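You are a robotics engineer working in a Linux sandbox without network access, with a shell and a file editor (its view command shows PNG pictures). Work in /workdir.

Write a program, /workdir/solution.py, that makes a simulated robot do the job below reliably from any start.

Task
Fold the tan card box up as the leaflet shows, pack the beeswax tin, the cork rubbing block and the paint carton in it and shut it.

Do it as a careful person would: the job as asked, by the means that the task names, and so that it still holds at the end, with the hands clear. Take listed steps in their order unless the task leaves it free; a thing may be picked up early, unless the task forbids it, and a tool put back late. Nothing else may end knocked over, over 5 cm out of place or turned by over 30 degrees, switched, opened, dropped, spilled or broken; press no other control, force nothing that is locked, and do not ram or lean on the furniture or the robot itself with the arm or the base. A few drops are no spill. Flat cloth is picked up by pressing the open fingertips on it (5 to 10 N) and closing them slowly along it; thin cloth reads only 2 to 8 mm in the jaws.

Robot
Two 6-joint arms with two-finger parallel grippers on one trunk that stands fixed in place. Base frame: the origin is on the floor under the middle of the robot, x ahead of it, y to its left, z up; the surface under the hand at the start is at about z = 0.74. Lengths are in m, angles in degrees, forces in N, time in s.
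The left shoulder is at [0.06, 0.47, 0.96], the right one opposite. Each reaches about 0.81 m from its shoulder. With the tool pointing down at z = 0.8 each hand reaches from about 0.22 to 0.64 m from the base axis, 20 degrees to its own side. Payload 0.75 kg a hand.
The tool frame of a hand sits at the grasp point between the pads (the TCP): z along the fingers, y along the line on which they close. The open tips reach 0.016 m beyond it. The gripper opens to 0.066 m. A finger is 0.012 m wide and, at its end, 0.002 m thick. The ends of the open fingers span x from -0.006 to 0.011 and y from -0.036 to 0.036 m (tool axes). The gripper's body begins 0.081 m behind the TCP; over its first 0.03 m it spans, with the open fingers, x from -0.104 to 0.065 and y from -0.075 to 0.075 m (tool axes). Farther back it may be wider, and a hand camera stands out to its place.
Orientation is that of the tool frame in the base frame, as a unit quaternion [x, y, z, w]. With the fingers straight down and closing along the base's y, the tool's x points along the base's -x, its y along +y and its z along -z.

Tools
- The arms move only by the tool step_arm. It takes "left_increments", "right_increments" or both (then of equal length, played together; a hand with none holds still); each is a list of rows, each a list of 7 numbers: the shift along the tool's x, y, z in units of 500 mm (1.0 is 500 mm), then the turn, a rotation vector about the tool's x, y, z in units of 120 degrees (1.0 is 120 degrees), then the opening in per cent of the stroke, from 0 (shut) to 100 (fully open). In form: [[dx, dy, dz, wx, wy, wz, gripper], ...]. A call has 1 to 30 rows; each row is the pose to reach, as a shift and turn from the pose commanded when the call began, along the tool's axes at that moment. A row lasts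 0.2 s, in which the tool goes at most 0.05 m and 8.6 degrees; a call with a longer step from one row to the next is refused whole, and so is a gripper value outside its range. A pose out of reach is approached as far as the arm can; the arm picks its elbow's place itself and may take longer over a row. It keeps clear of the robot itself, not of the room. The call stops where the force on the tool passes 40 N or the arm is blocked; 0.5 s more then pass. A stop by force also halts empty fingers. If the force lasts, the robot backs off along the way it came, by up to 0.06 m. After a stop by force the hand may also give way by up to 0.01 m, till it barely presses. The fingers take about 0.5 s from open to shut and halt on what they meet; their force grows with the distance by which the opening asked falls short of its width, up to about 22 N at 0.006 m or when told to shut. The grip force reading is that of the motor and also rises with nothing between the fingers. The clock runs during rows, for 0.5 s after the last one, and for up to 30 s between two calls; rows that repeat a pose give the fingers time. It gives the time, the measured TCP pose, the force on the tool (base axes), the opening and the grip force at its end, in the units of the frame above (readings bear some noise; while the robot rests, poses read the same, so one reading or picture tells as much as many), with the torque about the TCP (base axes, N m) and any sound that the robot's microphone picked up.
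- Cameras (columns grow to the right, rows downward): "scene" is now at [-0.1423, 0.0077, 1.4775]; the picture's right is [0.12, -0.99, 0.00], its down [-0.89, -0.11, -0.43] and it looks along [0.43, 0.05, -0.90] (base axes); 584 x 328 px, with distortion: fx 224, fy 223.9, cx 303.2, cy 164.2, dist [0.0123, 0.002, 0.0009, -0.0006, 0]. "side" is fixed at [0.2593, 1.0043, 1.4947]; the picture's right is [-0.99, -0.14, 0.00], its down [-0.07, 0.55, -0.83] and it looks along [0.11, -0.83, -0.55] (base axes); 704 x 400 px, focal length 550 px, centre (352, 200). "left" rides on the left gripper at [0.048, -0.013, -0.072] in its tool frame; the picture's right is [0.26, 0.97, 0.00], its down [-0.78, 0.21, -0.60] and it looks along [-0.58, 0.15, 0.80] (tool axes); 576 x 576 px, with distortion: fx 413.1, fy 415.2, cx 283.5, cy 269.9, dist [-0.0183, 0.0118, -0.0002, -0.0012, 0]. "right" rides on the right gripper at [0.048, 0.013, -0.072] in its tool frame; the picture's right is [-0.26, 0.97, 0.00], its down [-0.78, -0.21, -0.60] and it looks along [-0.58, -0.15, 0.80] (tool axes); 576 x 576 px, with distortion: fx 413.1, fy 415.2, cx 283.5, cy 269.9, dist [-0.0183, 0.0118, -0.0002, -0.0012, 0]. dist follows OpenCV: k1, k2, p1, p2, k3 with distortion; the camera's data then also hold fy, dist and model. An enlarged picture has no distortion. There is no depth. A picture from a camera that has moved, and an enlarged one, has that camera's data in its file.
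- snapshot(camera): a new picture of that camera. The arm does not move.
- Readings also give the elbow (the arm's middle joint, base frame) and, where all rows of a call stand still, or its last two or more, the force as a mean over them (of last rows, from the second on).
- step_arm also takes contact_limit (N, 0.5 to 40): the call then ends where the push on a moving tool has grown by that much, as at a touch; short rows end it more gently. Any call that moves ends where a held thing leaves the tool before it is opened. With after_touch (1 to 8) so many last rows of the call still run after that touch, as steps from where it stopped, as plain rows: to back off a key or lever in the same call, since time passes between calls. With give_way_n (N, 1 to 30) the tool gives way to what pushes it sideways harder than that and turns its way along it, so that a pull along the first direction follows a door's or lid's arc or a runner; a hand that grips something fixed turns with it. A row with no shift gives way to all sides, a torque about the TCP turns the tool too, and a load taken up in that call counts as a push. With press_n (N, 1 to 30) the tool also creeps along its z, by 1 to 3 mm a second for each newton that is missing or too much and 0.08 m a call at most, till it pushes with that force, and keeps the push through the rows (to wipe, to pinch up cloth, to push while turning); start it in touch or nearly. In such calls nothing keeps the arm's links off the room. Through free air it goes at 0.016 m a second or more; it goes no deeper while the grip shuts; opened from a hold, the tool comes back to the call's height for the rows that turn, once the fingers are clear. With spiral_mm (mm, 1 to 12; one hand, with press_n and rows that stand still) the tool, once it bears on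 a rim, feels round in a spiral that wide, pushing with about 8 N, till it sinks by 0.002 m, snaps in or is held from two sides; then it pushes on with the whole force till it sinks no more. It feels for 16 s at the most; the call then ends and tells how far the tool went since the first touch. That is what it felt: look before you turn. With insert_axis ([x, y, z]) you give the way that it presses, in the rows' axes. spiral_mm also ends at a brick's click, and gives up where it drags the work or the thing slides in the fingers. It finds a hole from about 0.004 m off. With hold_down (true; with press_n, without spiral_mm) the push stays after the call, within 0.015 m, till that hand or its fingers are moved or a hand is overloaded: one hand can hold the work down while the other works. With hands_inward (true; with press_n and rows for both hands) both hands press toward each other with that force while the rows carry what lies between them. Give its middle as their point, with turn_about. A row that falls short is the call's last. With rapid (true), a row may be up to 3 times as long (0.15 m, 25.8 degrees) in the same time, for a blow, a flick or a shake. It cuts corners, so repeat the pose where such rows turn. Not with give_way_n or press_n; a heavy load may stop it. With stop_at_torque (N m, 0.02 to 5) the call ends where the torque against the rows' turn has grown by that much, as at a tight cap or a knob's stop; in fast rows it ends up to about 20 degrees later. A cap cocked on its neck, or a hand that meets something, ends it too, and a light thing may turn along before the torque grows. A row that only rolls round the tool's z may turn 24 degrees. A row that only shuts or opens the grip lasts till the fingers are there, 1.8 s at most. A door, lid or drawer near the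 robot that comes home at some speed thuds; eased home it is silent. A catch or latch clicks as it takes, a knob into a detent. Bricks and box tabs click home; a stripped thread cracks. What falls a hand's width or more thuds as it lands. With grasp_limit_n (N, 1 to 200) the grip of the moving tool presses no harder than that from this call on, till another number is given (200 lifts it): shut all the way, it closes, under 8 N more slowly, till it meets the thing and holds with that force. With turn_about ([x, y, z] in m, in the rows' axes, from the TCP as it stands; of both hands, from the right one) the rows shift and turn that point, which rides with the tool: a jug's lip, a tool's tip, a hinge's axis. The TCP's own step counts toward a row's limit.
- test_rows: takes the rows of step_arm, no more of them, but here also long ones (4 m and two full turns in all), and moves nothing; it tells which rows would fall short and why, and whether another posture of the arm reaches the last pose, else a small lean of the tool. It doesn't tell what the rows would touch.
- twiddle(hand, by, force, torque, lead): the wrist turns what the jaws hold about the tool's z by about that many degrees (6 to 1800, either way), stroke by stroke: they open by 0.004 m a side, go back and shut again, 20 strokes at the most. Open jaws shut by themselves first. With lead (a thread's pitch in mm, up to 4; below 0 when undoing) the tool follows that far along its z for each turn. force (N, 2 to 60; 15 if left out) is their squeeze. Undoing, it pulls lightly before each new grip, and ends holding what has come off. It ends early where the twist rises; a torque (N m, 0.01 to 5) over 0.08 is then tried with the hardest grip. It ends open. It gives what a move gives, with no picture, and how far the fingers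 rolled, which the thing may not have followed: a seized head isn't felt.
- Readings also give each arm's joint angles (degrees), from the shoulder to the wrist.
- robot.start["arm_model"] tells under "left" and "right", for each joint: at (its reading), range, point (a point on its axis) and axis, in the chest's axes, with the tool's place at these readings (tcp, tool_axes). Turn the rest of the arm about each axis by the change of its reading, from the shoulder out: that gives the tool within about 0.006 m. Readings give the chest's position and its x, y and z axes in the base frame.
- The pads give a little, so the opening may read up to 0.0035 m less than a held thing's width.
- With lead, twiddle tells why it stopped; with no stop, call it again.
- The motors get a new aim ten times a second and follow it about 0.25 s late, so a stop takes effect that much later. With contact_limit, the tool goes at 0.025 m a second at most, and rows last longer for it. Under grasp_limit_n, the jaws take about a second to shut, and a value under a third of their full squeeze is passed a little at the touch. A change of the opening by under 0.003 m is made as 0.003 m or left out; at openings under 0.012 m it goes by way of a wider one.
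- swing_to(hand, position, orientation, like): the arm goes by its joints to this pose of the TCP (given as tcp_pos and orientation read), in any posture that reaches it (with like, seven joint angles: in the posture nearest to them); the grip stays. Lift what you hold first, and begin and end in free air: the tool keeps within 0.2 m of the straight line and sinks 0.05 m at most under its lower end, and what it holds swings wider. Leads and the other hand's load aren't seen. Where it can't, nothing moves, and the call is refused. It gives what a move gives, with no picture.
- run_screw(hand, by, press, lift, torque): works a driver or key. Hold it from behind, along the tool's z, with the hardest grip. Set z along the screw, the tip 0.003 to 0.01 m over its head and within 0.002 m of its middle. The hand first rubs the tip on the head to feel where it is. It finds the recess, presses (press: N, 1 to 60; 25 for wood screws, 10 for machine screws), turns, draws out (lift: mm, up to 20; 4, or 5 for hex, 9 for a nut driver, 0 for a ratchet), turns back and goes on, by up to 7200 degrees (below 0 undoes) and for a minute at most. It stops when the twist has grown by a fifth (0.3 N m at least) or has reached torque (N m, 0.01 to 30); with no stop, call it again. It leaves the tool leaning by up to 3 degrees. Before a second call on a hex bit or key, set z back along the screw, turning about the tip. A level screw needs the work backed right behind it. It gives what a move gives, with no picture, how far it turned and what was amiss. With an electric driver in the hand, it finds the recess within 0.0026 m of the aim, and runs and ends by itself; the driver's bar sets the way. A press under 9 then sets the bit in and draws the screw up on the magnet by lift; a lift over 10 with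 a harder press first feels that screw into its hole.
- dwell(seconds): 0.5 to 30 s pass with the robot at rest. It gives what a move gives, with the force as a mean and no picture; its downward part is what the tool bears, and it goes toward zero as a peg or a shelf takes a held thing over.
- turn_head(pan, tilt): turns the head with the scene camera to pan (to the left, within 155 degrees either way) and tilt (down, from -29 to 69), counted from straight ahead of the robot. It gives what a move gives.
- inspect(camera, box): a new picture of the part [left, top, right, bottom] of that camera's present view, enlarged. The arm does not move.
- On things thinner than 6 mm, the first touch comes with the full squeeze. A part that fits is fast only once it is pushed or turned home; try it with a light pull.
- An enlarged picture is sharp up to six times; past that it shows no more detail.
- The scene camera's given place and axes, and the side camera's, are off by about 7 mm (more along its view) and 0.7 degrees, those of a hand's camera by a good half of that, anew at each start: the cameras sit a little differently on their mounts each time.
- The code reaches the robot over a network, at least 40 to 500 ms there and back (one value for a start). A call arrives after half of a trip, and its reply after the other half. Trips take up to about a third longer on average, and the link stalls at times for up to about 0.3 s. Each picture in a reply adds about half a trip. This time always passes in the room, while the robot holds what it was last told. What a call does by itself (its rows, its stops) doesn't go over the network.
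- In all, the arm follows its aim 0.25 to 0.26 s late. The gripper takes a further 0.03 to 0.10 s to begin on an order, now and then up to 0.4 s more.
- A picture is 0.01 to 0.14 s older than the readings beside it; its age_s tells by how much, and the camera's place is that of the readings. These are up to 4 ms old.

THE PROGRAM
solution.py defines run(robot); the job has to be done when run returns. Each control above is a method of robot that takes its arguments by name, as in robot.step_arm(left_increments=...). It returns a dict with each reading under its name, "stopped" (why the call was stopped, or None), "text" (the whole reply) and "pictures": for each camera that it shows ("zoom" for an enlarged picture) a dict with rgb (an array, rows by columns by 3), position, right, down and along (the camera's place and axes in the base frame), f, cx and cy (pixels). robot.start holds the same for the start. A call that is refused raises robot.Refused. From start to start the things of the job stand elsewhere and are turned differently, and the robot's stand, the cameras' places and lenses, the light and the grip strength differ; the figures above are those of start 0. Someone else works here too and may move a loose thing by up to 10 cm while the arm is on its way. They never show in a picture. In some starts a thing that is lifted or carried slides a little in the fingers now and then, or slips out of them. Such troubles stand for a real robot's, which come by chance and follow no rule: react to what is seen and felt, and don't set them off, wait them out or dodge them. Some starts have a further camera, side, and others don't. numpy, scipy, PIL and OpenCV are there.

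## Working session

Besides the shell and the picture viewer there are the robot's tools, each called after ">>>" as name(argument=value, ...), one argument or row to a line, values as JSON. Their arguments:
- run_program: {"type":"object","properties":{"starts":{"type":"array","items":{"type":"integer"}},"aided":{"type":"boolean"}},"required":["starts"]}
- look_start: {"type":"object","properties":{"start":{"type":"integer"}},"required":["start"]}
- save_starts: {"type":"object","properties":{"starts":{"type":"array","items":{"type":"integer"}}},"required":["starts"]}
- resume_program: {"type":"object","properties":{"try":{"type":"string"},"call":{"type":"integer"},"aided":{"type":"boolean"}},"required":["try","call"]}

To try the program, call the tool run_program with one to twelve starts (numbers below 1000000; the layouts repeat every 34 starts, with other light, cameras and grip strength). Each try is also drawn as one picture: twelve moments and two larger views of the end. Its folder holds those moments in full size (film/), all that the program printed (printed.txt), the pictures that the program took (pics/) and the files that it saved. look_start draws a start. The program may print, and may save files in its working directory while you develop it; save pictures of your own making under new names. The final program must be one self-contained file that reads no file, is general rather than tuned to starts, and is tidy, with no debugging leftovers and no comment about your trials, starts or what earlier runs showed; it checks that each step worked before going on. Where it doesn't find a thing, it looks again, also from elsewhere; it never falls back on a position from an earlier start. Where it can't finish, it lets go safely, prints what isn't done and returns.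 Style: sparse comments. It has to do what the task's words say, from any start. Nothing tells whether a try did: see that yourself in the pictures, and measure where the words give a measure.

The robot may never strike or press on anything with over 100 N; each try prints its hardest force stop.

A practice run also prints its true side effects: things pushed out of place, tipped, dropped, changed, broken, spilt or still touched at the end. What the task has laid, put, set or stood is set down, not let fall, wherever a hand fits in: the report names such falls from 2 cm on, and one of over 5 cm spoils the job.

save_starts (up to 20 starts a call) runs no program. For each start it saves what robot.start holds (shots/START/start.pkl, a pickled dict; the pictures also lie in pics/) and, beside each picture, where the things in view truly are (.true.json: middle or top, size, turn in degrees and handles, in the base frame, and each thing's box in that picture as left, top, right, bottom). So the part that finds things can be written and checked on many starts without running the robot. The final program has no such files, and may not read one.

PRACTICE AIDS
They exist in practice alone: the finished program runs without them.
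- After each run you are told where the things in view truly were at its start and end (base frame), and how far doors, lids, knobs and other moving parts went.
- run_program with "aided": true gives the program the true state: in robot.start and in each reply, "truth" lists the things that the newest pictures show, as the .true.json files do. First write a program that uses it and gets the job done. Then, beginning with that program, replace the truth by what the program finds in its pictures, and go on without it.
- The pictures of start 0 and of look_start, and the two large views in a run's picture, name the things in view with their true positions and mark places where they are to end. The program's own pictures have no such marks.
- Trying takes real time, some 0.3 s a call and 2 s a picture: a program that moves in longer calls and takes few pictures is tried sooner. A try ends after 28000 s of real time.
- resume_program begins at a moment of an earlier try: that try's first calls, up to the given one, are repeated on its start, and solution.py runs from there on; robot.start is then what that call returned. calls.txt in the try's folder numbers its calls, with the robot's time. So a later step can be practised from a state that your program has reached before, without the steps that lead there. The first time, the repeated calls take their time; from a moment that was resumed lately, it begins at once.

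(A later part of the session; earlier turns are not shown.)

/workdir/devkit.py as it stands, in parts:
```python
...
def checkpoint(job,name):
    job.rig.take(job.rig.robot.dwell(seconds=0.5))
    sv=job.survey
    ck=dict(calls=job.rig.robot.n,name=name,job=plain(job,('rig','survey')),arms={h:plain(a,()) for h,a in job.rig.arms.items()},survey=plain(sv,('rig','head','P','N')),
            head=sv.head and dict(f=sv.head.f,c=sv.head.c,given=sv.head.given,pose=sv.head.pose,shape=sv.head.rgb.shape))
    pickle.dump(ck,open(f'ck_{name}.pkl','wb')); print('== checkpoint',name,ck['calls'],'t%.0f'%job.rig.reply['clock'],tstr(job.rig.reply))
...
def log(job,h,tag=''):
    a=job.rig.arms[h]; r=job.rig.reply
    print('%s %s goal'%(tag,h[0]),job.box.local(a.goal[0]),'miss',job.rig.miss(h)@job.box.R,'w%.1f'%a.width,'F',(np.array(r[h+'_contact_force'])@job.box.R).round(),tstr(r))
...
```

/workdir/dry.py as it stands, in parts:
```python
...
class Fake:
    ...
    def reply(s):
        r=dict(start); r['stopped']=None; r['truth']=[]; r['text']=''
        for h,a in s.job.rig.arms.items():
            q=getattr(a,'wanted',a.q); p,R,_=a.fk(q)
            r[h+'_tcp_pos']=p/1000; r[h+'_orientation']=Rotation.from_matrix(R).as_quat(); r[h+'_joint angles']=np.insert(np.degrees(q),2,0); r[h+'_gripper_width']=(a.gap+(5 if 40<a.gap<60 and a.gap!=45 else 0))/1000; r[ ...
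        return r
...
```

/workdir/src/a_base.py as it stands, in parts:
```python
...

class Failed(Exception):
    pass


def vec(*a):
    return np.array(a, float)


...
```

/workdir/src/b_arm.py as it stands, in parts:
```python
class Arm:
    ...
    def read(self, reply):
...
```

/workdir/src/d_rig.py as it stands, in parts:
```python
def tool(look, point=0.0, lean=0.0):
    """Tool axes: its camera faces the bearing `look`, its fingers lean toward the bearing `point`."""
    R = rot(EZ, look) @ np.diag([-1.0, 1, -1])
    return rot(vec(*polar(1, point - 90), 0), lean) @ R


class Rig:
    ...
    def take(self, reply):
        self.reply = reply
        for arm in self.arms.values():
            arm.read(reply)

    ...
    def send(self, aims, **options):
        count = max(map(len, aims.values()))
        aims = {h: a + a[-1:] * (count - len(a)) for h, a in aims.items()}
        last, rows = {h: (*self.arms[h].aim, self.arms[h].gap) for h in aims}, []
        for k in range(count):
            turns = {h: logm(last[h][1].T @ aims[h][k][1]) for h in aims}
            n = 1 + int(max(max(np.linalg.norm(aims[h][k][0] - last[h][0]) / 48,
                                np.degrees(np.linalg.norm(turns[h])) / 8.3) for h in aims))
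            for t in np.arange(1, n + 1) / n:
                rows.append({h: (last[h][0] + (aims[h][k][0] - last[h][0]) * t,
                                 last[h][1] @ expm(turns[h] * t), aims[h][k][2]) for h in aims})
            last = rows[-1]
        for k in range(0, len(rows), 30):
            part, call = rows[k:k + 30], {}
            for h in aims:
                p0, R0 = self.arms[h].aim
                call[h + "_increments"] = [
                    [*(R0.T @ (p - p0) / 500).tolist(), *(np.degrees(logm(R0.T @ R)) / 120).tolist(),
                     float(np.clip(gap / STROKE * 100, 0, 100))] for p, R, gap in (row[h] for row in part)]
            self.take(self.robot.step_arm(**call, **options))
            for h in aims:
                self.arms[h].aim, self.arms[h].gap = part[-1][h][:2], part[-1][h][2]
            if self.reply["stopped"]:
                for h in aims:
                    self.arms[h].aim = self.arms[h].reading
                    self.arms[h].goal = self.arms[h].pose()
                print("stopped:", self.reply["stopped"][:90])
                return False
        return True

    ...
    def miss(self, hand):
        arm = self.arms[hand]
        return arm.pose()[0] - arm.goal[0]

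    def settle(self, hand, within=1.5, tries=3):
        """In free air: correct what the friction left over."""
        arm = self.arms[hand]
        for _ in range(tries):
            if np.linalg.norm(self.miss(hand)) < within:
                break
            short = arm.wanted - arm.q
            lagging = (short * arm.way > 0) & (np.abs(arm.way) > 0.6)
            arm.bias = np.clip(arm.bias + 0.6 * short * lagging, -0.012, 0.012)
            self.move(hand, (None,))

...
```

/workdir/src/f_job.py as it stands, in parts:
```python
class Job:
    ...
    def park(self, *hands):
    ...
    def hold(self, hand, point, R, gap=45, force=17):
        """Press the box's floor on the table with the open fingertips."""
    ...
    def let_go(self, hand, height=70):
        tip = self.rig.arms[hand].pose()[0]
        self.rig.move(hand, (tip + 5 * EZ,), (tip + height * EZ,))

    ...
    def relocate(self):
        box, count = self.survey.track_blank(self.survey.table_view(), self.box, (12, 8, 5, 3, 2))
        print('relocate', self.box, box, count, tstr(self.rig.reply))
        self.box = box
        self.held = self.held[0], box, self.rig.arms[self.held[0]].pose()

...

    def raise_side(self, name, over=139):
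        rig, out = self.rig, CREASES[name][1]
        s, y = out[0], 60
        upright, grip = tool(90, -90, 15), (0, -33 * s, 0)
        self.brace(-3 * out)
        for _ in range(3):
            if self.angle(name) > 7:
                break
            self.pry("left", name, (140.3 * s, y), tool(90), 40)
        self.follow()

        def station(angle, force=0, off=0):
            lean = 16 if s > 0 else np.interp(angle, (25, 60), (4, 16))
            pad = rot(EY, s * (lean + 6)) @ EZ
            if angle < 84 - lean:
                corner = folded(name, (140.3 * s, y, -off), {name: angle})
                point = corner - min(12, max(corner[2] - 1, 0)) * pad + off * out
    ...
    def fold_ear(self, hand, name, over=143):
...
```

```bash
cd /workdir && cat src/c_vision.py src/e_survey.py devkit.py exp.py build.py dry.py p.sh last.sh t8.py lib.py
```

```text
# One half of the flat blank's outline; None breaks the line at a slit.
OUTLINE = [
    (0, 188.7), (33, 188.7), (35, 191.7), (66, 191.7), (68, 188.7), (86, 188.7), (88.7, 135.6),
    (93, 135.6), None, (95, 135.6), (95, 142.7), (128.7, 142.7), (138.3, 123), (138.3, 83.3),
    (140.3, 83.3), (140.3, -83.3), (138.3, -83.3), (138.3, -119.3), (128.3, -139), (95, -139), None,
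    (87.3, -141.7), (95, -142.6), (103, -148), (110, -156), (117, -166), (123, -176), (127.7, -185.3),
    (127.7, -274.3), (87.3, -290), (87.3, -297.3), (82, -297.3), (70.5, -337.5), (0, -337.5), None,
    (32.7, 82), (32.7, 77.3), (69, 77.3), (69, 82), (32.7, 82)]


def blank_edges(step=4):
    points, normals = [], []
    for a, b in zip(OUTLINE, OUTLINE[1:]):
        if a and b:
            a, d = vec(*a), vec(*b) - a
            n = int(np.linalg.norm(d) / step)
            for k in range(n):
                p = a + d * (k + 0.5) / n
                for s in (1, -1):
                    points.append((s * p[0], p[1], CARD))
                    normals.append(unit((-s * d[1], d[0], 0)))
    return np.array(points), np.array(normals)


class View:
    """An undistorted picture with its camera's pose."""

    def __init__(self, pic):
        self.f = vec(pic["f"], pic.get("fy", pic["f"]))
        self.c = vec(pic["cx"], pic["cy"])
        self.rgb = np.ascontiguousarray(pic["rgb"])
        if pic.get("dist") is not None:
            K = np.array([[self.f[0], 0, self.c[0]], [0, self.f[1], self.c[1]], [0, 0, 1]])
            self.rgb = cv2.undistort(self.rgb, K, vec(*pic["dist"]))
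        axes = np.column_stack([pic["right"], pic["down"], pic["along"]])
        self.given = vec(*pic["position"]) * 1000, Rotation.from_matrix(axes).as_matrix()
        self.pose = self.given
        im = cv2.GaussianBlur(self.rgb.astype(np.float32), (0, 0), 0.8)
        top = im.max(2)
        self.tan = im[..., 0] - im[..., 2]
        grey = ((top - im.min(2) < 0.24 * top) | (top < 25)).astype(np.uint8)
        self.hidden = cv2.dilate(cv2.morphologyEx(grey, cv2.MORPH_OPEN, np.ones((11, 11))), np.ones((7, 7)))

    def pixels(self, P, pose=None):
        p, R = pose or self.pose
        d = (np.atleast_2d(P) - p) @ R
        return self.c + self.f * d[:, :2] / np.maximum(d[:, 2:], 1)

    def on_plane(self, uv, z):
        p, R = self.pose
        uv = np.atleast_2d(uv)
        rays = np.c_[(uv - self.c) / self.f, np.ones(len(uv))] @ R.T
        return p + rays * ((z - p[2]) / rays[:, 2:])

    def sample(self, image, uv, outside, order=1):
        return map_coordinates(image, [uv[..., 1], uv[..., 0]], order=order, cval=outside)

    def find_edges(self, P, N, reach, pose=None):
        """Where the card ends near the flat edge points P: their indices, pixels and normals."""
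        p, R = pose or self.pose
        u = self.pixels(P, pose)
        t = self.pixels(P + np.cross(N, EZ), pose) - u
        n = self.pixels(P + N, pose) - u
        t /= np.linalg.norm(t, axis=1, keepdims=True) + 1e-9
        n -= t * (n * t).sum(1, keepdims=True)
        n /= np.linalg.norm(n, axis=1, keepdims=True) + 1e-9
        s = np.arange(-reach - 1, reach + 1.01, 0.5)
        S = u[:, None] + n[:, None] * s[None, :, None]
        v, hidden = self.sample(self.tan, S, np.nan), self.sample(self.hidden, S, 1, 0)
        g = np.nan_to_num(v[:, :-4] - v[:, 4:]) * (hidden[:, 2:-2] == 0)
        i, k = np.arange(len(P)), g.argmax(1)
        ok = (g[i, k] > 10) & (k > 0) & (k < g.shape[1] - 1) & ((P - p) @ R[:, 2] > 30)
        k = np.clip(k, 1, g.shape[1] - 2)
        bend = np.minimum(g[i, k - 1] - 2 * g[i, k] + g[i, k + 1], -1e-6)
        off = s[2:-2][k] + np.clip(0.25 * (g[i, k - 1] - g[i, k + 1]) / bend, -0.5, 0.5)
        return i[ok], (u + n * off[:, None])[ok], n[ok]

    def align(self, P, N, reaches, turn=(0, 0, 0)):
        """The camera pose that lays the edge points on the picture, and how many fit."""
        p, R = self.pose
        pivot = p + 100 * R[:, 2]

        def moved(x):
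            Q = expm(R @ x[3:])
            return pivot + Q @ (p - pivot) + x[:3], Q @ R

        x = np.r_[0.0, 0, 0, turn]
        for reach in reaches:
            i, uv, n = self.find_edges(P, N, reach, moved(x))
            weight = max(reach / 8, 0.5) / vec(8, 8, 8, 0.06, 0.06, 0.06)
            fit = least_squares(
                lambda y: np.r_[((self.pixels(P[i], moved(y)) - uv) * n).sum(1), y * weight], x,
                loss="cauchy", f_scale=max(reach / 6, 0.7), x_scale=[1] * 3 + [0.01] * 3, max_nfev=12)
            x = fit.x
        return moved(x), int((np.abs(fit.fun[:-6]) < 1).sum())


def colour_masks(rgb):
    r, g, b = np.moveaxis(rgb.astype(np.float32) + 1, -1, 0)
    return (r > 1.3 * b) & (r > 1.03 * g) & (r < 1.55 * g) & (r > 45), (g > 1.15 * r) & (b > r * 0.95)


class Survey:
    """Finds the blank and uses it as the target that ties cameras and arms together."""

    def __init__(self, rig):
        self.rig = rig
        self.P, self.N = blank_edges()
        self.head_fix = np.zeros(6)
        self.head = None

    def aim_head(self, pan=0, tilt=52):
        self.rig.take(self.rig.robot.turn_head(pan=pan, tilt=tilt))
        self.head = self.rig.look("scene")

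    def fixed(self, pose, fix):
        p, R = pose
        return p + R @ fix[:3], R @ expm(fix[3:])

    def zoom(self, points):
        """An enlarged head camera picture that takes in these points."""
        uv = self.head.pixels(points)
        height, width = self.head.rgb.shape[:2]
        half = max(np.ptp(uv[:, 0]), np.ptp(uv[:, 1]) * width / height, width / 6) / 2
        half = vec(half, half * height / width)
        middle = (uv.min(0) + uv.max(0)) / 2
        box = np.clip(np.r_[middle - half, middle + half], 0, (width, height) * 2)
        view = View(self.rig.robot.inspect(camera="scene", box=[int(v) for v in box])["pictures"]["zoom"])
        view.pose = self.fixed(view.given, self.head_fix)
        return view

    def table_view(self):
        return self.zoom([(x, y, TABLE) for x in (200, 700) for y in (-500, 430)])

    def search_blank(self, view):
        xs, ys = np.arange(0, 760, 3.0), np.arange(-660, 560, 3.0)
        grid = np.stack([*np.meshgrid(xs, ys, indexing="ij"), np.full((len(xs), len(ys)), TABLE + CARD)], -1)
        uv = view.pixels(grid.reshape(-1, 3)).reshape(len(xs), len(ys), 2).astype(np.float32)
        card, table = colour_masks(cv2.remap(view.rgb, uv, None, cv2.INTER_LINEAR))
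        side = np.array([p for p in OUTLINE[:-6] if p])
        shape = np.r_[side, side[::-1] * (-1, 1)] + (0, 75)
        best = 0, None
        for yaw in range(-60, 61, 3):
            inside = np.zeros((211, 211), np.uint8)
            cv2.fillPoly(inside, [np.int32((shape @ rot(EZ, yaw)[:2, :2].T)[:, ::-1] / 3 + 105.5)], 1)
            outer = cv2.dilate(inside, np.ones((9, 9))) - inside
            inner = inside - cv2.erode(inside, np.ones((9, 9)))
            weights = (0.8 * inner + 0.2 * inside - outer).astype(np.float32)
            score = cv2.filter2D(card.astype(np.float32) - table, -1, weights) / np.abs(weights).sum()
            score -= 2 * cv2.filter2D((~card).astype(np.float32), -1, inside.astype(np.float32)) / inside.sum() / 4
            i, j = np.unravel_index(score.argmax(), score.shape)
            if score[i, j] > best[0]:
                x, y, _ = vec(xs[i], ys[j], 0) + rot(EZ, yaw) @ (0, 75, 0)
                best = score[i, j], Place(x, y, yaw)
        return best[1] if best[0] > 0.3 else None

    def track_blank(self, view, box, reaches=(8, 5, 3, 2)):
        """The blank's place from its outline, and how many points of that fit."""
        x = vec(box.x, box.y, box.yaw)
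        for reach in reaches:
            box = Place(*x)
            i, uv, n = view.find_edges(box.world(self.P), self.N @ box.R.T, reach)
            if len(i) < 30:
                return box, 0
            fit = least_squares(lambda y: ((view.pixels(Place(*y).world(self.P[i])) - uv) * n).sum(1), x,
                                loss="cauchy", f_scale=max(reach / 5, 0.7))
            x = fit.x
        return Place(*x), int((np.abs(fit.fun) < 1).sum())

    def find_blank(self):
        view = self.table_view()
        box = self.search_blank(view)
        if box is not None:
            box, count = self.track_blank(view, box)
        return box if box is not None and count > 150 else None

    def hand_pose(self, arm, shot, calib):
        q, lever, offset, turn = shot
        tip, R, _ = arm.true_fk(q, calib, lever)
        return tip + R @ (offset + calib[9:12]), R @ expm(calib[12:]) @ turn

    def hand_view(self, hand):
        arm, view = self.rig.arms[hand], self.rig.look(hand)
        p, R, J = arm.fk(arm.q)
        view.shot = arm.q, J[2], R.T @ (view.given[0] - p) - TIP * EZ, R.T @ view.given[1]
        view.pose = self.hand_pose(arm, view.shot, arm.calib)
        return view

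    def adjust(self, views, box, guess):
        """Joint offsets, camera mounts and the blank's place that agree with all pictures."""
        arms = self.rig.arms
        arm_spread = np.r_[np.radians([1, 1.2, 1.5, 2.5, 2.5, 2.5, 2, 2, 2]), 3, 3, 3, [0.005] * 3]
        spread = np.r_[arm_spread, arm_spread, 5, 5, 7, [0.01] * 3, 10, 10, 1]
        prior = np.r_[np.zeros(36), guess.x, guess.y, guess.yaw]
        part = {"left": slice(0, 15), "right": slice(15, 30), "scene": slice(30, 36)}

        def pose(name, view, x):
            if name == "scene":
                return self.fixed(view.given, x[part[name]])
            return self.hand_pose(arms[name], view.shot, x[part[name]])

        def misfit(k, x):
            (name, view), (i, uv, n) = views[k], found[k]
            return ((view.pixels(Place(*x[36:]).world(self.P[i]), pose(name, view, x)) - uv) * n).sum(1)

        found = [v.find_edges(box.world(self.P), self.N @ box.R.T, 3) for _, v in views]
        x = np.r_[arms["left"].calib, arms["right"].calib, self.head_fix, box.x, box.y, box.yaw]
        for scale in (50, 10, 3, 1, 1, 1):
            H, g = np.eye(39), (x - prior) / spread
            for k, (name, _) in enumerate(views):
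                r, J = misfit(k, x), np.zeros((len(found[k][0]), 39))
                for j in np.r_[part[name], 36:39]:
                    J[:, j] = (misfit(k, x + 0.01 * spread * np.eye(39)[j]) - r) / 0.01
                w = 0.06 / (1 + (r / scale) ** 2)
                H, g = H + J.T @ (J * w[:, None]), g + J.T @ (w * r)
            x = x - spread * np.linalg.solve(H, g)
        arms["left"].calib, arms["right"].calib, self.head_fix = x[:15], x[15:30], x[30:36]
        return Place(*x[36:]), [float(np.mean(np.abs(misfit(k, x)) < 1.5)) for k in range(len(views))]

import pickle,base64,copy,traceback,time
np.set_printoptions(precision=1,suppress=True,linewidth=200)
SHORT={'left side':'LS','right side':'RS','left front ear':'LFE','right front ear':'RFE','left back ear':'LBE','right back ear':'RBE','front wall':'FW','wall top':'WT','inner wall':'IW','back wall':'BW','lid':'LID','lid flap':'FL','left lid wing':'LW','right lid wing':'RW'}
def tr(r): return {t['name']:t for t in r.get('truth') or []}
def tstr(r):
    t=tr(r); b=t.get('tan card box')
    s='' if not b else 'box %d,%d,%d,%.0f%s '%(*[round(v*1000) for v in b['centre']],(b['yaw']%360)-180,' TILT%s'%b['tilt'] if b.get('tilt') else '')
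    return s+' '.join('%s=%.0f'%(v,t['tan card box '+k]['now']) for k,v in SHORT.items() if 'tan card box '+k in t and abs(t['tan card box '+k]['now'])>1.5)
class Counted:
    def __init__(s,robot,n): s._r=robot; s.n=n; s.start=robot.start; s.Refused=robot.Refused; s.last=robot.start
    def __getattr__(s,k):
        def f(**kw):
            s.n+=1; s.last=getattr(s._r,k)(**kw)
            for key in s.last:
                if 'sound' in key or 'heard' in key: print('   SOUND',key,s.last[key])
            return s.last
        return f
def pl(v): return ('Place',v.x,v.y,v.yaw) if isinstance(v,Place) else type(v)(pl(x) for x in v) if type(v) in(tuple,list) else {k:pl(x) for k,x in v.items()} if type(v) is dict else v
def unpl(v): return Place(*v[1:]) if type(v) is tuple and v and isinstance(v[0],str) and v[0]=='Place' else type(v)(unpl(x) for x in v) if type(v) in(tuple,list) else {k:unpl(x) for k,x in v.items()} if type(v) is dict else v
def plain(o,skip): return {k:pl(v) for k,v in o.__dict__.items() if k not in skip and not callable(v)}
def unplain(o,d):
    for k,v in d.items(): setattr(o,k,unpl(v))
def checkpoint(job,name):
    job.rig.take(job.rig.robot.dwell(seconds=0.5))
    sv=job.survey
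    ck=dict(calls=job.rig.robot.n,name=name,job=plain(job,('rig','survey')),arms={h:plain(a,()) for h,a in job.rig.arms.items()},survey=plain(sv,('rig','head','P','N')),
            head=sv.head and dict(f=sv.head.f,c=sv.head.c,given=sv.head.given,pose=sv.head.pose,shape=sv.head.rgb.shape))
    pickle.dump(ck,open(f'ck_{name}.pkl','wb')); print('== checkpoint',name,ck['calls'],'t%.0f'%job.rig.reply['clock'],tstr(job.rig.reply))
def make(robot):
    if STATE is None: return Job(Counted(robot,0)),None
    ck=pickle.loads(base64.b64decode(STATE))
    job=Job.__new__(Job); rig=job.rig=Rig.__new__(Rig); rig.robot=Counted(robot,ck['calls']); rig.arms={}; rig.reply=robot.start
    for h in HANDS: rig.arms[h]=Arm.__new__(Arm); unplain(rig.arms[h],ck['arms'][h])
    job.survey=Survey(rig); unplain(job.survey,ck['survey']); unplain(job,ck['job'])
    v=job.survey.head=View.__new__(View); v.__dict__.update(ck['head']); v.rgb=np.zeros(v.shape,np.uint8)
    return job,ck['name']
def log(job,h,tag=''):
    a=job.rig.arms[h]; r=job.rig.reply
    print('%s %s goal'%(tag,h[0]),job.box.local(a.goal[0]),'miss',job.rig.miss(h)@job.box.R,'w%.1f'%a.width,'F',(np.array(r[h+'_contact_force'])@job.box.R).round(),tstr(r))
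def shot(job,pts=None,cam='side'):
    b=job.box; pts=b.world(pts if pts is not None else [(x,y,z) for x in(-150,150) for y in(-200,200) for z in(0,100)])
    if cam=='scene': return job.survey.zoom(pts)
    if not hasattr(job.rig,'side'): job.rig.side=job.rig.look('side')
    uv=job.rig.side.pixels(pts); m=(uv.min(0)+uv.max(0))/2; hw=max(np.ptp(uv[:,0]),np.ptp(uv[:,1])*1.76,118)/2; hw=vec(hw,hw/1.76)
    job.rig.robot.inspect(camera='side',box=[int(v) for v in np.clip(np.r_[m-hw,m+hw],0,(704,400)*2)])
def run(robot):
    job,at=make(robot)
    try: experiment(job,at)
    except Exception: traceback.print_exc(file=__import__('sys').stdout)
    pickle.dump(REC,open('rec.pkl','wb')); print('\n'*1500)
def jerr(job,h):
    a=job.rig.arms[h]; q=a.q.copy()
    for _ in range(8):
        p,R,J=a.fk(q); q=q+np.linalg.solve(J,np.r_[a.aim[0]-p,logm(a.aim[1]@R.T)])
    r=job.rig.reply
    return dict(aim=q,q=a.q.copy(),J=a.fk(a.q)[2],w=np.r_[r[h+'_contact_force'],r[h+'_torque']])
REC=[]
_send=Rig.send
def send(self,aims,**o):
    q0={h:self.arms[h].q.copy() for h in aims}; ok=_send(self,aims,**o)
    class J: rig=self
    if ok:
        for h in aims: REC.append(dict(jerr(J,h),h=h,q0=q0[h],way=self.arms[h].way.copy(),want=self.arms[h].wanted if hasattr(self.arms[h],'wanted') else None,bias=self.arms[h].bias.copy(),tip=self.arms[h].pose()[0]))
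    return ok
Rig.send=send

LONG={'far':'left','near':'right'}
FULL={'front':'front wall','top':'wall top','inner':'inner wall','back':'back wall','lid':'lid','flap':'lid flap'}
def true_name(n):
    if n in FULL: return 'tan card box '+FULL[n]
    a,b=n.split(' ',1); return 'tan card box %s %s'%(LONG[a],'lid wing' if b=='wing' else b)
def true_angle(job,n): return tr(job.rig.robot.last).get(true_name(n),{}).get('now',20)
Job.angle=true_angle
def experiment(job,at):
    rig=job.rig
    job.hold('right',(0,-25),tool(-90,90,30)); log(job,'right')
    job.drag(Place(382,42,0)); log(job,'right')
    job.relocate(); checkpoint(job,'A')
    job.raise_side('near side'); job.raise_side('far side'); job.park('left'); job.relocate(); checkpoint(job,'sides')
    job.fold_ear('left','near front ear'); job.fold_ear('left','far front ear'); job.park('left'); job.relocate(); checkpoint(job,'ears')
    job.fold_front(); job.park('left'); job.relocate(); checkpoint(job,'front')
"""build.py exp.py [run checkpoint] : assemble a development solution.py"""
import sys,glob,pickle,base64
src=''.join(open(f).read() for f in sorted(glob.glob('/workdir/src/*.py')))
state=None
if len(sys.argv)>3:
    run=glob.glob(f'/workdir/runs/{sys.argv[2]}*')[0]
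    ck=pickle.load(open(f'{run}/ck_{sys.argv[3]}.pkl','rb')); state=base64.b64encode(pickle.dumps(ck)).decode()
    print('try',run.split('/')[-1],'call',ck['calls'])
open('/workdir/solution.py','w').write(src+'\nSTATE=%r\n'%state+open('/workdir/devkit.py').read()+open(sys.argv[1]).read())
"""Dry run of solution.py on an ideal robot: catches errors, prints clearances."""
import runpy,pickle,sys,os,io,contextlib,numpy as np,itertools
from scipy.spatial import cKDTree
from scipy.spatial.transform import Rotation
os.makedirs('/tmp/dry',exist_ok=True); os.chdir('/tmp/dry')
src=open('/workdir/solution.py').read(); S={'__name__':'sol'}; exec(compile(src,'solution.py','exec'),S)
start=pickle.load(open(f'/workdir/shots/{sys.argv[1] if len(sys.argv)>1 else 4}/start.pkl','rb'))
def block(x,y,h,d=7):
    g=[np.linspace(a,b,max(2,int((b-a)/d)+1)) for a,b in(x,y,h)]
    P=np.array(list(itertools.product(*g))); m=np.zeros(len(P),bool)
    for k in range(3): m|=(P[:,k]==g[k][0])|(P[:,k]==g[k][-1])
    return P[m]*(1,1,-1)
def cloud(hand,gap):
    s=-1 if hand=='left' else 1
    B=[block((-25,25),(-77,77),(90,115)),block((-37,30),(-40,40),(90,115)),block((30,65),(s*13-22,s*13+22),(85,107)),block((-117,-65),(-25,25),(108,153)),block((-65,-30),(-20,20),(115,135)),block((-30,30),(-35,35),(115,225))]
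    F=[(x,sg*(gap/2+y),-h) for sg in(1,-1) for h in np.arange(0,90,4) for x in np.linspace(np.interp(h,(0,50,70,90),(0,-20,-27,-27)),np.interp(h,(0,50,70,90),(10,21,31,31)),5) for y in(min(h*.105,8),min(1.5+h*.47,36))]
    return np.vstack(B),np.array(F)
class Refused(Exception): pass
class Fake:
    Refused=Refused
    def __init__(s): s.start=dict(start); s.job=None; s.n=0
    def reply(s):
        r=dict(start); r['stopped']=None; r['truth']=[]; r['text']=''
        for h,a in s.job.rig.arms.items():
            q=getattr(a,'wanted',a.q); p,R,_=a.fk(q)
            r[h+'_tcp_pos']=p/1000; r[h+'_orientation']=Rotation.from_matrix(R).as_quat(); r[h+'_joint angles']=np.insert(np.degrees(q),2,0); r[h+'_gripper_width']=(a.gap+(5 if 40<a.gap<60 and a.gap!=45 else 0))/1000; r[h+'_finger_force']=10.*(a.gap<60)
        return r
    def __getattr__(s,k):
        def f(**kw):
            r=s.reply(); r['pictures']={**start['pictures'],'zoom':start['pictures']['scene']}; return r
        return f
fake=Fake(); _make=S['make']
def make(r):
    job,at=_make(r); fake.job=job; return job,at
S['make']=make
def arm_pts(a,q):
    R,t,pts=np.eye(3),np.zeros(3),[]
    for ax,c,d in zip(a.axes,a.points,q-a.at):
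        pts.append(R@c+t); Q=S['expm'](ax*d); t,R=t+R@(c-Q@c),R@Q
    return np.vstack([np.linspace(pts[2],pts[4],20)])
BAD={}
_play=S['Rig'].play
def play(self,paths,**o):
    n=max(map(len,paths.values())); worst={}; qs={h:a.q for h,a in self.arms.items()}
    for k in range(n):
        C={}
        for h,a in self.arms.items():
            tip,R,gap=paths[h][min(k,len(paths[h])-1)][:3] if h in paths else (*a.goal,a.gap)
            qs[h],miss=a.ik(tip,R,qs[h]); B,F=cloud(h,gap); C[h]=(B@R.T+tip,F@R.T+tip,arm_pts(a,qs[h]))
            if h in paths:
                A=np.vstack(C[h][:2])
                for key,v in(('deck',np.maximum(A[:,0]-177,A[:,2]-830).min()),('table',C[h][0][:,2].min()-740),('reach',25-miss*20),('elbow',np.degrees(np.abs(np.c_[qs[h],qs[h]]-a.range).min())+10)): worst[h[0]+key]=min(worst.get(h[0]+key,999),v)
        L,Rr=np.vstack(C['left'][:2]),np.vstack(C['right'][:2])
        d=min(cKDTree(L).query(Rr)[0].min(),cKDTree(L).query(C['right'][2])[0].min()-32,cKDTree(Rr).query(C['left'][2])[0].min()-32)
        worst['hands']=min(worst.get('hands',999),d)
    bad={k:round(float(v)) for k,v in worst.items() if v<15}
    if bad:
        import traceback
        key=' '.join([f'{f.name}:{f.lineno}' for f in traceback.extract_stack() if f.filename=='solution.py' and f.name not in('run','move')][-3:])
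        for k,v in bad.items(): BAD.setdefault(key,{})[k]=min(v,BAD.get(key,{}).get(k,99))
    return _play(self,paths,**o)
S['Rig'].play=play
S['Survey'].track_blank=lambda self,view,box,*a:(box,300)
CNT={}
def ang(job,n):
    CNT[n]=CNT.get(n,0)+1
    return 0 if CNT[n]==1 and sys._getframe(1).f_code.co_name in('raise_side','fold_front') or 'ear' in n else 88 if 'side' in n and sys._getframe(1).f_code.co_name!='raise_side' else 16
S['Job'].angle=ang
exec(open('/workdir/drystubs.py').read(),S) if os.path.exists('/workdir/drystubs.py') else 0
out=io.StringIO()
with contextlib.redirect_stdout(out): S['run'](fake)
t=out.getvalue().strip()
print(t[t.index('Traceback'):][-900:] if 'Traceback' in t else 'dry ok, %d lines'%len(t.splitlines()))

for k,v in BAD.items(): print(' !',v,k)
#!/bin/bash
# print the log of the newest run (or the one given)
d=$(ls -d /workdir/runs/${1:-0}* | tail -1); echo $d; grep -v '^$' $d/printed.txt | cut -c1-${2:-190}
#!/bin/bash
# montage of the newest run's pictures: cols width pattern [run]
d=$(ls -d /workdir/runs/${4:-0}* | tail -1); python3 /workdir/mont.py $1 $2 $(ls $d/pics/*.png | grep -v '/000_' | grep -E "${3:-.}" | tail -${N:-30})
from lib import *
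st=start(7); A={h:Arm(h,st) for h in HANDS}
def reach(h,tip,R,q=None):
    a=A[h]; q=a.q if q is None else q
    p0,R0=a.true_fk(q)[:2]; w=logm(R0.T@R)
    for t in np.linspace(0,1,8)[1:]: q,m=a.ik(p0+(tip-p0)*t,R0@expm(w*t),q)
    return np.degrees(q).round(),round(m)
if __name__=='__main__':
    print(np.degrees(A['left'].range))
    for l in (0,20,30,40,50):
        print(l,reach('left',vec(290,34,760),rot(EY,l)@tool(90)),reach('left',vec(290,34,760),rot(EY,l)@tool(-90)))
import glob,pickle
exec(''.join(open(f).read() for f in sorted(glob.glob('/workdir/src/*.py'))))
np.set_printoptions(precision=1,suppress=True,linewidth=200)
def start(n): return pickle.load(open(f'/workdir/shots/{n}/start.pkl','rb'))
```

View /workdir/start0/pics/000_scene.png

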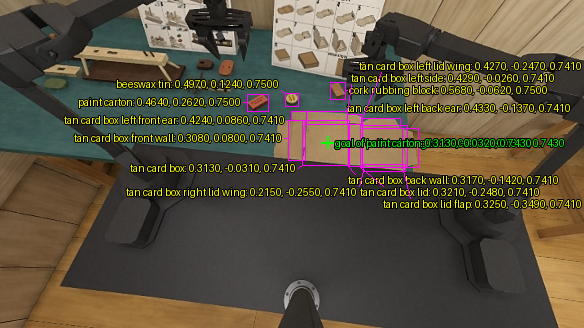

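```bash
cd /workdir && ./p.sh 028 | cut -c1-230; ls runs/028_start7 runs/028_start7/*/ | head -80
```

```text
/workdir/runs/028_start7
 r goal [ -0. -25.   2.] miss [-1.4 -2.4  1.1] w45.0 F [-1. -4. 19.] box 383,-2,741,1 
dragged r goal [-3.1 24.1  2.1] miss [ 0.5 -1.9  1.8] w45.0 F [ 1. -7. 13.] box 381,46,741,1 
 r goal [ -1.3 -28.    1.9] miss [-0.1  0.6  1.9] w45.0 F [-0.  4. 15.] box 380,47,741,1 
relocate (382.3, 40.7, 0.2 deg) (382.9, 39.5, 0.3 deg) 368 box 380,47,741,1 
== checkpoint A 42 t70 box 380,47,741,1 
outer [-143.1   61.6    0.4] l goal [-109.9   65.     0.6] miss [-0.3  1.5  2.5] w65.9 F [-2.  7. 14.] box 380,46,741,1 
shut ff10 [-80.1  61.7   3.1] [-139.5   61.5    0.4] l goal [-109.8   65.     0.9] miss [-0.   1.6  0.8] w59.4 F [-10.   8.  18.] box 380,46,741,1 
up g57.7 ff8 l goal [-104.8   65.    16.8] miss [-1.8  0.9  0.1] w52.6 F [-20.  13.  24.] box 381,46,741,0 RS=36
off l goal [-130.9   65.7   72. ] miss [ 0.1 -0.5 -1.6] w65.9 F [  6. -10.  -3.] box 381,46,741,0 RS=17
under l goal [-109.2   60.     3.4] miss [-0.1  1.2 -0.1] w65.9 F [-5. 11.  7.] box 381,46,741,0 RS=17
over l goal [-33.   60.   35.9] miss [-0.5 -0.2  0.8] w65.9 F [-11.   9.   8.] box 381,45,741,0 RS=136 RFE=-2 RBE=-2
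held l goal [-33.   60.   35.9] miss [ 0.7 -0.1 -0.4] w65.9 F [-8.  5.  7.] box 381,45,741,0 RS=139 RFE=-9 RBE=-9
held l goal [-33.   60.   35.9] miss [ 1.1 -0.3 -0.8] w65.9 F [-6.  5.  7.] box 382,45,741,0 RS=140 RFE=-11 RBE=-11
held l goal [-33.   60.   35.9] miss [ 1.5 -0.6 -1. ] w65.9 F [-5.  4.  7.] box 382,45,741,0 RS=140 RFE=-12 RBE=-12
back l goal [-76.6  60.9  83.5] miss [-1.4 -0.3 -1.4] w65.9 F [-1.  2. -6.] box 382,45,741,0 RS=84
outer [143.4  60.7   0. ] l goal [109.9  65.    0.6] miss [0.6 0.7 2.1] w64.8 F [-1. -0. 14.] box 382,45,741,0 RS=84
shut ff12 [82.  61.5  2.9] [141.5  61.6   0.2] l goal [109.8  65.    0.5] miss [2.  1.6 1. ] w59.5 F [16. -6. 18.] box 382,45,741,0 RS=84
stopped: stopped in row 3 (right hand): the force on the tool passed its limit at 40 N (the reading
up g57.7 ff0 l goal [113.4  66.4   8.2] miss [0. 0. 0.] w51.5 F [-13.  11.   3.] box 381,46,741,1 RS=83
off l goal [138.9  65.3  64. ] miss [ 2.2  0.7 -3. ] w65.4 F [ 16. -13.  -3.] box 381,46,741,1 RS=83
outer [142.5  59.5   0. ] l goal [109.9  65.    0.6] miss [-0.3 -0.6  2.1] w65.0 F [-18.  15.  13.] box 381,46,741,1 RS=83
shut ff13 [79.7 59.7  3.1] [139.6  60.1   0.3] l goal [109.8  65.    0.5] miss [-0.2 -0.1  1.2] w60.0 F [17. -8. 17.] box 381,45,741,1 RS=83
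up g57.7 ff7 l goal [104.8  65.   16.4] miss [-1.   1.1 -0.4] w51.5 F [17. -7. 14.] box 377,44,741,2 LS=37 RS=83
off l goal [127.4  65.9  71. ] miss [-0.1 -0.7 -2.2] w65.9 F [-12.  10.   1.] box 374,44,741,2 LS=18 RS=83
under l goal [108.2  60.   10.8] miss [ 0.8  0.5 -0.2] w65.4 F [-4.  3.  7.] box 374,44,741,2 LS=18 RS=83
over l goal [33.  60.  35.9] miss [-4.1  0.5 -7.9] w65.9 F [13. -9. -4.] box 321,24,741,16 LS=21 RS=83
held l goal [33.  60.  35.9] miss [-5.8 -0.8 -5. ] w65.9 F [ 6. -4. -4.] box 321,24,741,16 LS=20 RS=83
held l goal [33.  60.  35.9] miss [-5.5 -1.4 -3.2] w65.9 F [ 4. -3. -3.] box 321,24,741,16 LS=20 RS=83
held l goal [33.  60.  35.9] miss [-5.2 -2.  -1.1] w65.9 F [ 3. -2. -1.] box 321,24,741,16 LS=20 RS=83
back l goal [75.2 59.4 81.9] miss [ 1.2 -0.4 -1.8] w65.9 F [-4.  1. -5.] box 321,24,741,16 LS=20 RS=83
relocate (382.3, 38.0, -0.2 deg) (371.3, 25.7, 3.5 deg) 50 box 319,24,741,16 LS=20 RS=83
== checkpoint sides 95 t234 box 319,24,741,16 LS=20 RS=83
over l goal [-68.5  60.1  38.1] miss [-1.3 -0.1 -1.2] w0.0 F [-5.  9.  3.] box 319,24,741,16 LS=20 RS=83
held l goal [-68.5  60.1  38.1] miss [-0.9 -2.5 -0.8] w0.0 F [-2.  4.  2.] box 319,24,741,16 LS=20 RS=83
back l goal [-67.9 106.2  78.2] miss [ 0.2  0.6 -2.6] w0.0 F [-2.  3. -6.] box 319,24,741,16 LS=20 RS=83
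stopped: stopped in row 2 (left hand): the force on the tool passed its limit at 40 N (the readings
over l goal [125.3  60.1  31.5] miss [ 0.3 -0.6 -1.6] w0.0 F [-12.  10.   1.] box 319,24,741,16 LS=20 RS=83
held l goal [125.3  60.1  31.5] miss [ 1.3 -2.3 -1.6] w0.0 F [-5.  6.  1.] box 319,24,741,16 LS=20 RS=83
back l goal [125.1 106.2  72.1] miss [ 1.2 -2.1  0.2] w0.0 F [-3.  1. -5.] box 319,24,741,16 LS=20 RS=83
relocate (371.3, 25.7, 3.5 deg) (371.4, 26.0, 3.5 deg) 52 box 319,24,741,16 LS=20 RS=83
== checkpoint ears 111 t283 box 319,24,741,16 LS=20 RS=83
squeeze l goal [  5.  155.2   8.9] miss [-0.3 -8.2  1.9] w65.8 F [-5.  6.  4.] box 315,26,741,16 LS=20 RS=82
lifted l goal [  5.  136.8  68.3] miss [-3.  -9.  -1.8] w65.8 F [-1.  1. -6.] box 315,26,741,17 LS=20 RS=82
off l goal [ 10.4 155.7  99.5] miss [-0.1 -1.1 -0.3] w65.8 F [ 1. -2. -6.] box 315,26,741,17 LS=20 RS=82
squeeze l goal [  5.  155.2   9.1] miss [ 1.1 -7.6  2. ] w65.8 F [-7.  6.  2.] box 314,25,741,17 LS=20 RS=82
lifted l goal [  5.  136.8  68.5] miss [-2.1 -7.1 -1.5] w65.8 F [-2.  2. -6.] box 314,25,741,17 LS=20 RS=82
off l goal [ 12.6 156.8  99.8] miss [ 1.1  1.  -0.7] w65.8 F [-0. -0. -6.] box 314,25,741,17 LS=20 RS=82
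squeeze l goal [  5.  155.2   9.2] miss [-0.8 -8.1  1.1] w65.8 F [-6.  6.  3.] box 313,17,741,18 LS=20 RS=82
lifted l goal [  5.  136.8  68.6] miss [-4.5 -8.1 -1.3] w65.8 F [-1.  1. -7.] box 313,16,741,18 LS=20 RS=82
off l goal [ 13.7 154.9  99.6] miss [-3.5 -0.5 -0.3] w65.8 F [ 1. -0. -6.] box 313,16,741,18 LS=20 RS=82
stopped: stopped in row 7 (left hand): the force on the tool passed its limit at 40 N (the readings
under l goal [ 10.6 192.1   4.8] miss [0. 0. 0.] w0.0 F [ 1. -2.  1.] box 311,18,741,18 LS=20 RS=82
front [24.6  2.7] l goal [  5.  175.6  34.5] miss [-3.3 -1.7 -2.5] w0.0 F [-1.  3. -6.] box 311,18,741,18 LS=20 RS=82
front [57.3  6.4] l goal [  5.  135.4  75.3] miss [-3.7 -1.  -2.1] w12.0 F [-2.  3. -6.] box 311,18,741,18 LS=20 RS=82
front [90. 10.] l goal [  5.  100.1  70.8] miss [-5.5  0.6 -4.8] w59.7 F [-6.  7.  2.] box 311,18,741,18 LS=20 RS=82
bend 25.0 l goal [ 5.  84.5 62.2] miss [-6.7  1.5 -6.8] w59.7 F [-6.  7.  3.] box 311,18,741,18 LS=20 RS=82
bend 40.0 l goal [ 5.  69.3 50.7] miss [ -6.2   5.4 -10. ] w46.7 F [-5.  7.  3.] box 311,18,741,18 LS=20 RS=82
bend 55.0 l goal [ 5.  68.4 35.9] miss [-4.4  3.4 -7.3] w43.7 F [-6.  7.  2.] box 311,18,741,18 LS=20 RS=82
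bend 70.0 l goal [ 5.  72.7 24.5] miss [-5.9  4.4 -7.5] w31.7 F [-6.  9.  2.] box 311,18,741,18 LS=20 RS=82
bend 80.0 l goal [ 5.  77.6 19. ] miss [-6.7  3.9 -7.8] w21.8 F [-6.  8.  2.] box 311,18,741,18 LS=20 RS=82
bend 90.0 l goal [ 5.  83.4 16.1] miss [-5.8  3.9 -7.8] w10.7 F [-6.  9.  3.] box 311,18,741,18 LS=20 RS=82
pinched l goal [ 5.  83.4 16.1] miss [-4.8  3.6 -7.2] w0.0 F [-2.  2. -6.] box 311,18,741,18 LS=20 RS=82
open l goal [ 5.  83.4 16.1] miss [-3.7  2.2 -6.5] w30.1 F [ 1. -3. -4.] box 311,18,741,18 LS=20 RS=82
relocate (338.8, 47.6, 2.7 deg) (325.2, 48.8, 3.6 deg) 38 box 311,18,741,18 LS=20 RS=82
== checkpoint front 166 t362 box 311,18,741,18 LS=20 RS=82
runs/028_start7:
calls.txt
ck_A.pkl
ck_ears.pkl
ck_front.pkl
ck_sides.pkl
film
film.png
pics
printed.txt
rec.pkl
solution.py

runs/028_start7/film/:
00_55s.png
01_66s.png
02_82s.png
03_99s.png
04_125s.png
05_159s.png
06_178s.png
07_224s.png
08_256s.png
09_290s.png
10_340s.png
11_362s.png

runs/028_start7/pics/:
053_zoom.json
053_zoom.png
121_zoom.json
121_zoom.png
140_zoom.json
140_zoom.png
186_zoom.json
186_zoom.png
194_left.json
194_left.png
200_zoom.json
200_zoom.png
```

```bash
cd /workdir && python3 - <<'E'
import re
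s=open('src/a_base.py').read()
s=s.replace('''class Failed(Exception):
    pass
''','''class Failed(Exception):
    pass


class Stopped(Failed):
    pass
''')
open('src/a_base.py','w').write(s)
s=open('src/d_rig.py').read()
s=s.replace('''                print("stopped:", self.reply["stopped"][:90])
                return False
''','''                if "contact_limit" in options:
                    return False
                raise Stopped(self.reply["stopped"][:90])
''')
s=s.replace('''            if np.linalg.norm(self.miss(hand)) < within:
                break
''','''            if np.linalg.norm(self.miss(hand)) < within:
                break
''')
s=s.replace("arm.bias = np.clip(arm.bias + 0.6 * short * lagging, -0.012, 0.012)","arm.bias = np.clip(arm.bias + 0.6 * np.clip(short, -0.005, 0.005) * lagging, -0.008, 0.008)")
open('src/d_rig.py','w').write(s)
s=open('src/f_job.py').read()
s=s.replace('''        for _ in range(3):
            rig.take(rig.robot.dwell(seconds=12))
            log(self, "left", 'held')
''','''        rig.take(rig.robot.dwell(seconds=15))
        log(self, "left", 'held')
''')
s=s.replace("def raise_side(self, name, over=139):","def raise_side(self, name, over=142):")
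open('src/f_job.py','w').write(s)
E
cat > exp.py <<'E'
def experiment(job,at):
    rig=job.rig
    job.let_go('right',20)
    job.hold('right',(0,-40),tool(-90,90,33)); log(job,'right')
    job.raise_side('near side'); checkpoint(job,'near'); job.raise_side('far side'); job.park('left'); job.relocate(); checkpoint(job,'sides')
    job.fold_ear('left','near front ear'); job.fold_ear('left','far front ear'); job.park('left'); job.relocate(); checkpoint(job,'ears')
E
python3 build.py exp.py 028 A && python3 dry.py 7
```

```text
try 028_start7 call 42
dry ok, 36 lines
 ! {'ldeck': 11} experiment:871 raise_side:677 pry:614
 ! {'ldeck': 11} experiment:871 raise_side:677 pry:616
 ! {'ldeck': 14} experiment:871 raise_side:677 pry:620
 ! {'ldeck': 14} experiment:871 raise_side:677 pry:622
 ! {'ldeck': 10} experiment:871 raise_side:693
 ! {'ldeck': 14} experiment:871 raise_side:696
 ! {'ldeck': -1} experiment:872 fold_ear:716
 ! {'ldeck': -10} experiment:872 fold_ear:717
 ! {'ldeck': -10} experiment:872 fold_ear:719
 ! {'ldeck': 6} experiment:872 fold_ear:723
```

```bash
cd /workdir && sed -i "s/or 'ear' in n else/or ' ear' in n else/" dry.py && python3 dry.py 7
```

```text
dry ok, 28 lines
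 ! {'ldeck': 11} experiment:871 raise_side:677 pry:614
 ! {'ldeck': 11} experiment:871 raise_side:677 pry:616
 ! {'ldeck': 14} experiment:871 raise_side:677 pry:620
 ! {'ldeck': 14} experiment:871 raise_side:677 pry:622
 ! {'ldeck': 12} experiment:871 raise_side:693
```

>>> resume_program(
  try="028_start7",
  call=42,
  aided=true,
)

```text
start 7: the program ran to its end; ended at 253 s after 78 calls; force stops 0; side effects: kit is still touched; picture: runs/029_start7/film.png
truly, at the start (base frame, m): tan card box middle [0.382, -0.002, 0.741], turned -179.0 degrees; beeswax tin middle [0.594, -0.267, 0.75], turned 9.0 degrees; tan card box inside top [0.382, -0.004, 0.743], turned -179.0 degrees; cork rubbing block middle [0.614, -0.112, 0.75], turned 108.0 degrees; paint carton middle [0.589, 0.057, 0.75], turned -151.0 degrees; tan card box front wall middle [0.38, 0.109, 0.741], turned to -0.0 degrees (shut 90.0, open 0.0); tan card box wall top middle [0.38, 0.137, 0.741], turned to -0.0 degrees (shut 90.0, open 0.0); tan card box right front ear middle [0.264, 0.108, 0.741], turned to -0.0 degrees (shut 90.0, open 0.0); tan card box right side middle [0.266, -0.005, 0.741], turned to 0.0 degrees (shut 90.0, open 0.0); tan card box inner wall middle [0.379, 0.164, 0.741], turned to -0.0 degrees (shut 90.0, open 0.0); tan card box left front ear middle [0.496, 0.112, 0.741], turned to -0.0 degrees (shut 90.0, open 0.0); tan card box left side middle [0.499, 0.0, 0.741], turned to 0.0 degrees (shut 90.0, open 0.0); tan card box back wall middle [0.385, -0.114, 0.741], turned to -0.0 degrees (shut 90.0, open 0.0); tan card box right lid wing middle [0.281, -0.225, 0.741], turned to 0.0 degrees (shut 90.0, open 0.0); tan card box right back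 ear middle [0.269, -0.115, 0.741], turned to 0.0 degrees (shut 90.0, open 0.0); tan card box lid middle [0.387, -0.22, 0.741], turned to 0.0 degrees (shut 90.0, open 0.0)
truly, at the end (base frame, m): tan card box middle [0.384, 0.045, 0.741], turned -179.0 degrees; beeswax tin middle [0.594, -0.267, 0.75], turned 9.0 degrees; tan card box inside top [0.384, 0.043, 0.743], turned -179.0 degrees; cork rubbing block middle [0.614, -0.112, 0.75], turned 108.0 degrees; paint carton middle [0.589, 0.057, 0.75], turned -151.0 degrees; tan card box back wall middle [0.385, -0.066, 0.742], turned to 0.2 degrees (shut 90.0, open 0.0); tan card box right side middle [0.289, 0.044, 0.766], turned to 83.3 degrees (shut 90.0, open 0.0); tan card box left side middle [0.482, 0.046, 0.765], turned to 72.9 degrees (shut 90.0, open 0.0); tan card box right back ear middle [0.29, -0.067, 0.766], turned to -1.3 degrees (shut 90.0, open 0.0); tan card box left back ear middle [0.484, -0.065, 0.765], turned to -0.1 degrees (shut 90.0, open 0.0); tan card box left front ear middle [0.454, 0.136, 0.773], turned to 76.6 degrees (shut 90.0, open 0.0); tan card box front wall middle [0.382, 0.156, 0.741], turned to -0.0 degrees (shut 90.0, open 0.0); tan card box lid middle [0.386, -0.172, 0.742], turned to -0.2 degrees (shut 90.0, open 0.0); tan card box right front ear middle [0.289, 0.156, 0.766], turned to 3.1 degrees (shut 90.0, open 0.0); tan card box wall top middle [0.382, 0.184, 0.742], turned to 0.1 degrees (shut 90.0, open 0.0); tan card box left lid wing middle [0.493, -0.174, 0.742], turned to 0.0 degrees (shut 90.0, open 0.0)
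truly, parts that move: tan card box front wall turns from 90 (shut) to 0 (open) degrees: -0 at the start, -0 to 1.1 on the way, -0 at the end; tan card box wall top turns from 90 (shut) to 0 (open) degrees: -0 at the start, -0.1 to 0.1 on the way, 0.1 at the end; tan card box right front ear turns from 90 (shut) to 0 (open) degrees: -0 at the start, -11.6 to 3.2 on the way, 3.1 at the end; tan card box right side turns from 90 (shut) to 0 (open) degrees: 0 at the start, 0 to 140.1 on the way, 83.3 at the end; tan card box inner wall turns from 90 (shut) to 0 (open) degrees: -0 at the start, -0.1 to 1.4 on the way, 1.3 at the end; tan card box left front ear turns from 90 (shut) to 0 (open) degrees: -0 at the start, -0.1 to 129.9 on the way, 76.6 at the end; tan card box left side turns from 90 (shut) to 0 (open) degrees: 0 at the start, 0 to 132.3 on the way, 72.9 at the end; tan card box back wall turns from 90 (shut) to 0 (open) degrees: -0 at the start, -0 to 0.3 on the way, 0.2 at the end
S=79 RS=83
relocate (384.5, 40.1, -0.1 deg) (381.6, 40.2, 1.7 deg) 260 box 379,47,741,2 LS=79 RS=83
== checkpoint sides 102 t203 box 379,47,741,2 LS=79 RS=83
over l goal [-68.2  60.1  37.9] miss [-0.1  0.4 -1.3] w0.0 F [-6.  9.  3.] box 384,44,741,1 LS=78 RS=120
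held l goal [-68.2  60.1  37.9] miss [-0.3 -2.  -0.8] w0.0 F [-4.  4.  2.] box 384,44,741,1 LS=78 RS=119
back l goal [-67.5 106.2  78. ] miss [ 0.2  1.1 -0.6] w0.0 F [-2.  1. -6.] box 384,45,741,1 LS=78 RS=84 RFE=3
over l goal [72.2 60.1 39.6] miss [-0.6  0.9 -2. ] w0.0 F [-11.   8.   3.] box 384,45,741,1 LS=74 RS=83 LFE=128 RFE=3
held l goal [72.2 60.1 39.6] miss [ 0.5 -1.1 -1.7] w0.0 F [-4.  4.  2.] box 384,45,741,1 LS=74 RS=83 LFE=130 RFE=3
back l goal [ 71.5 106.2  79.7] miss [ 0.7  0.7 -0.1] w0.0 F [ 0. -0. -5.] box 384,45,741,1 LS=73 RS=83 LFE=77 RFE=3
relocate (381.6, 40.2, 1.7 deg) (386.0, 37.8, 0.3 deg) 230 box 384,45,741,1 LS=73 RS=83 LFE=77 RFE=3
== checkpoint ears 120 t253 box 384,45,741,1 LS=73 RS=83 LFE=77 RFE=3
```

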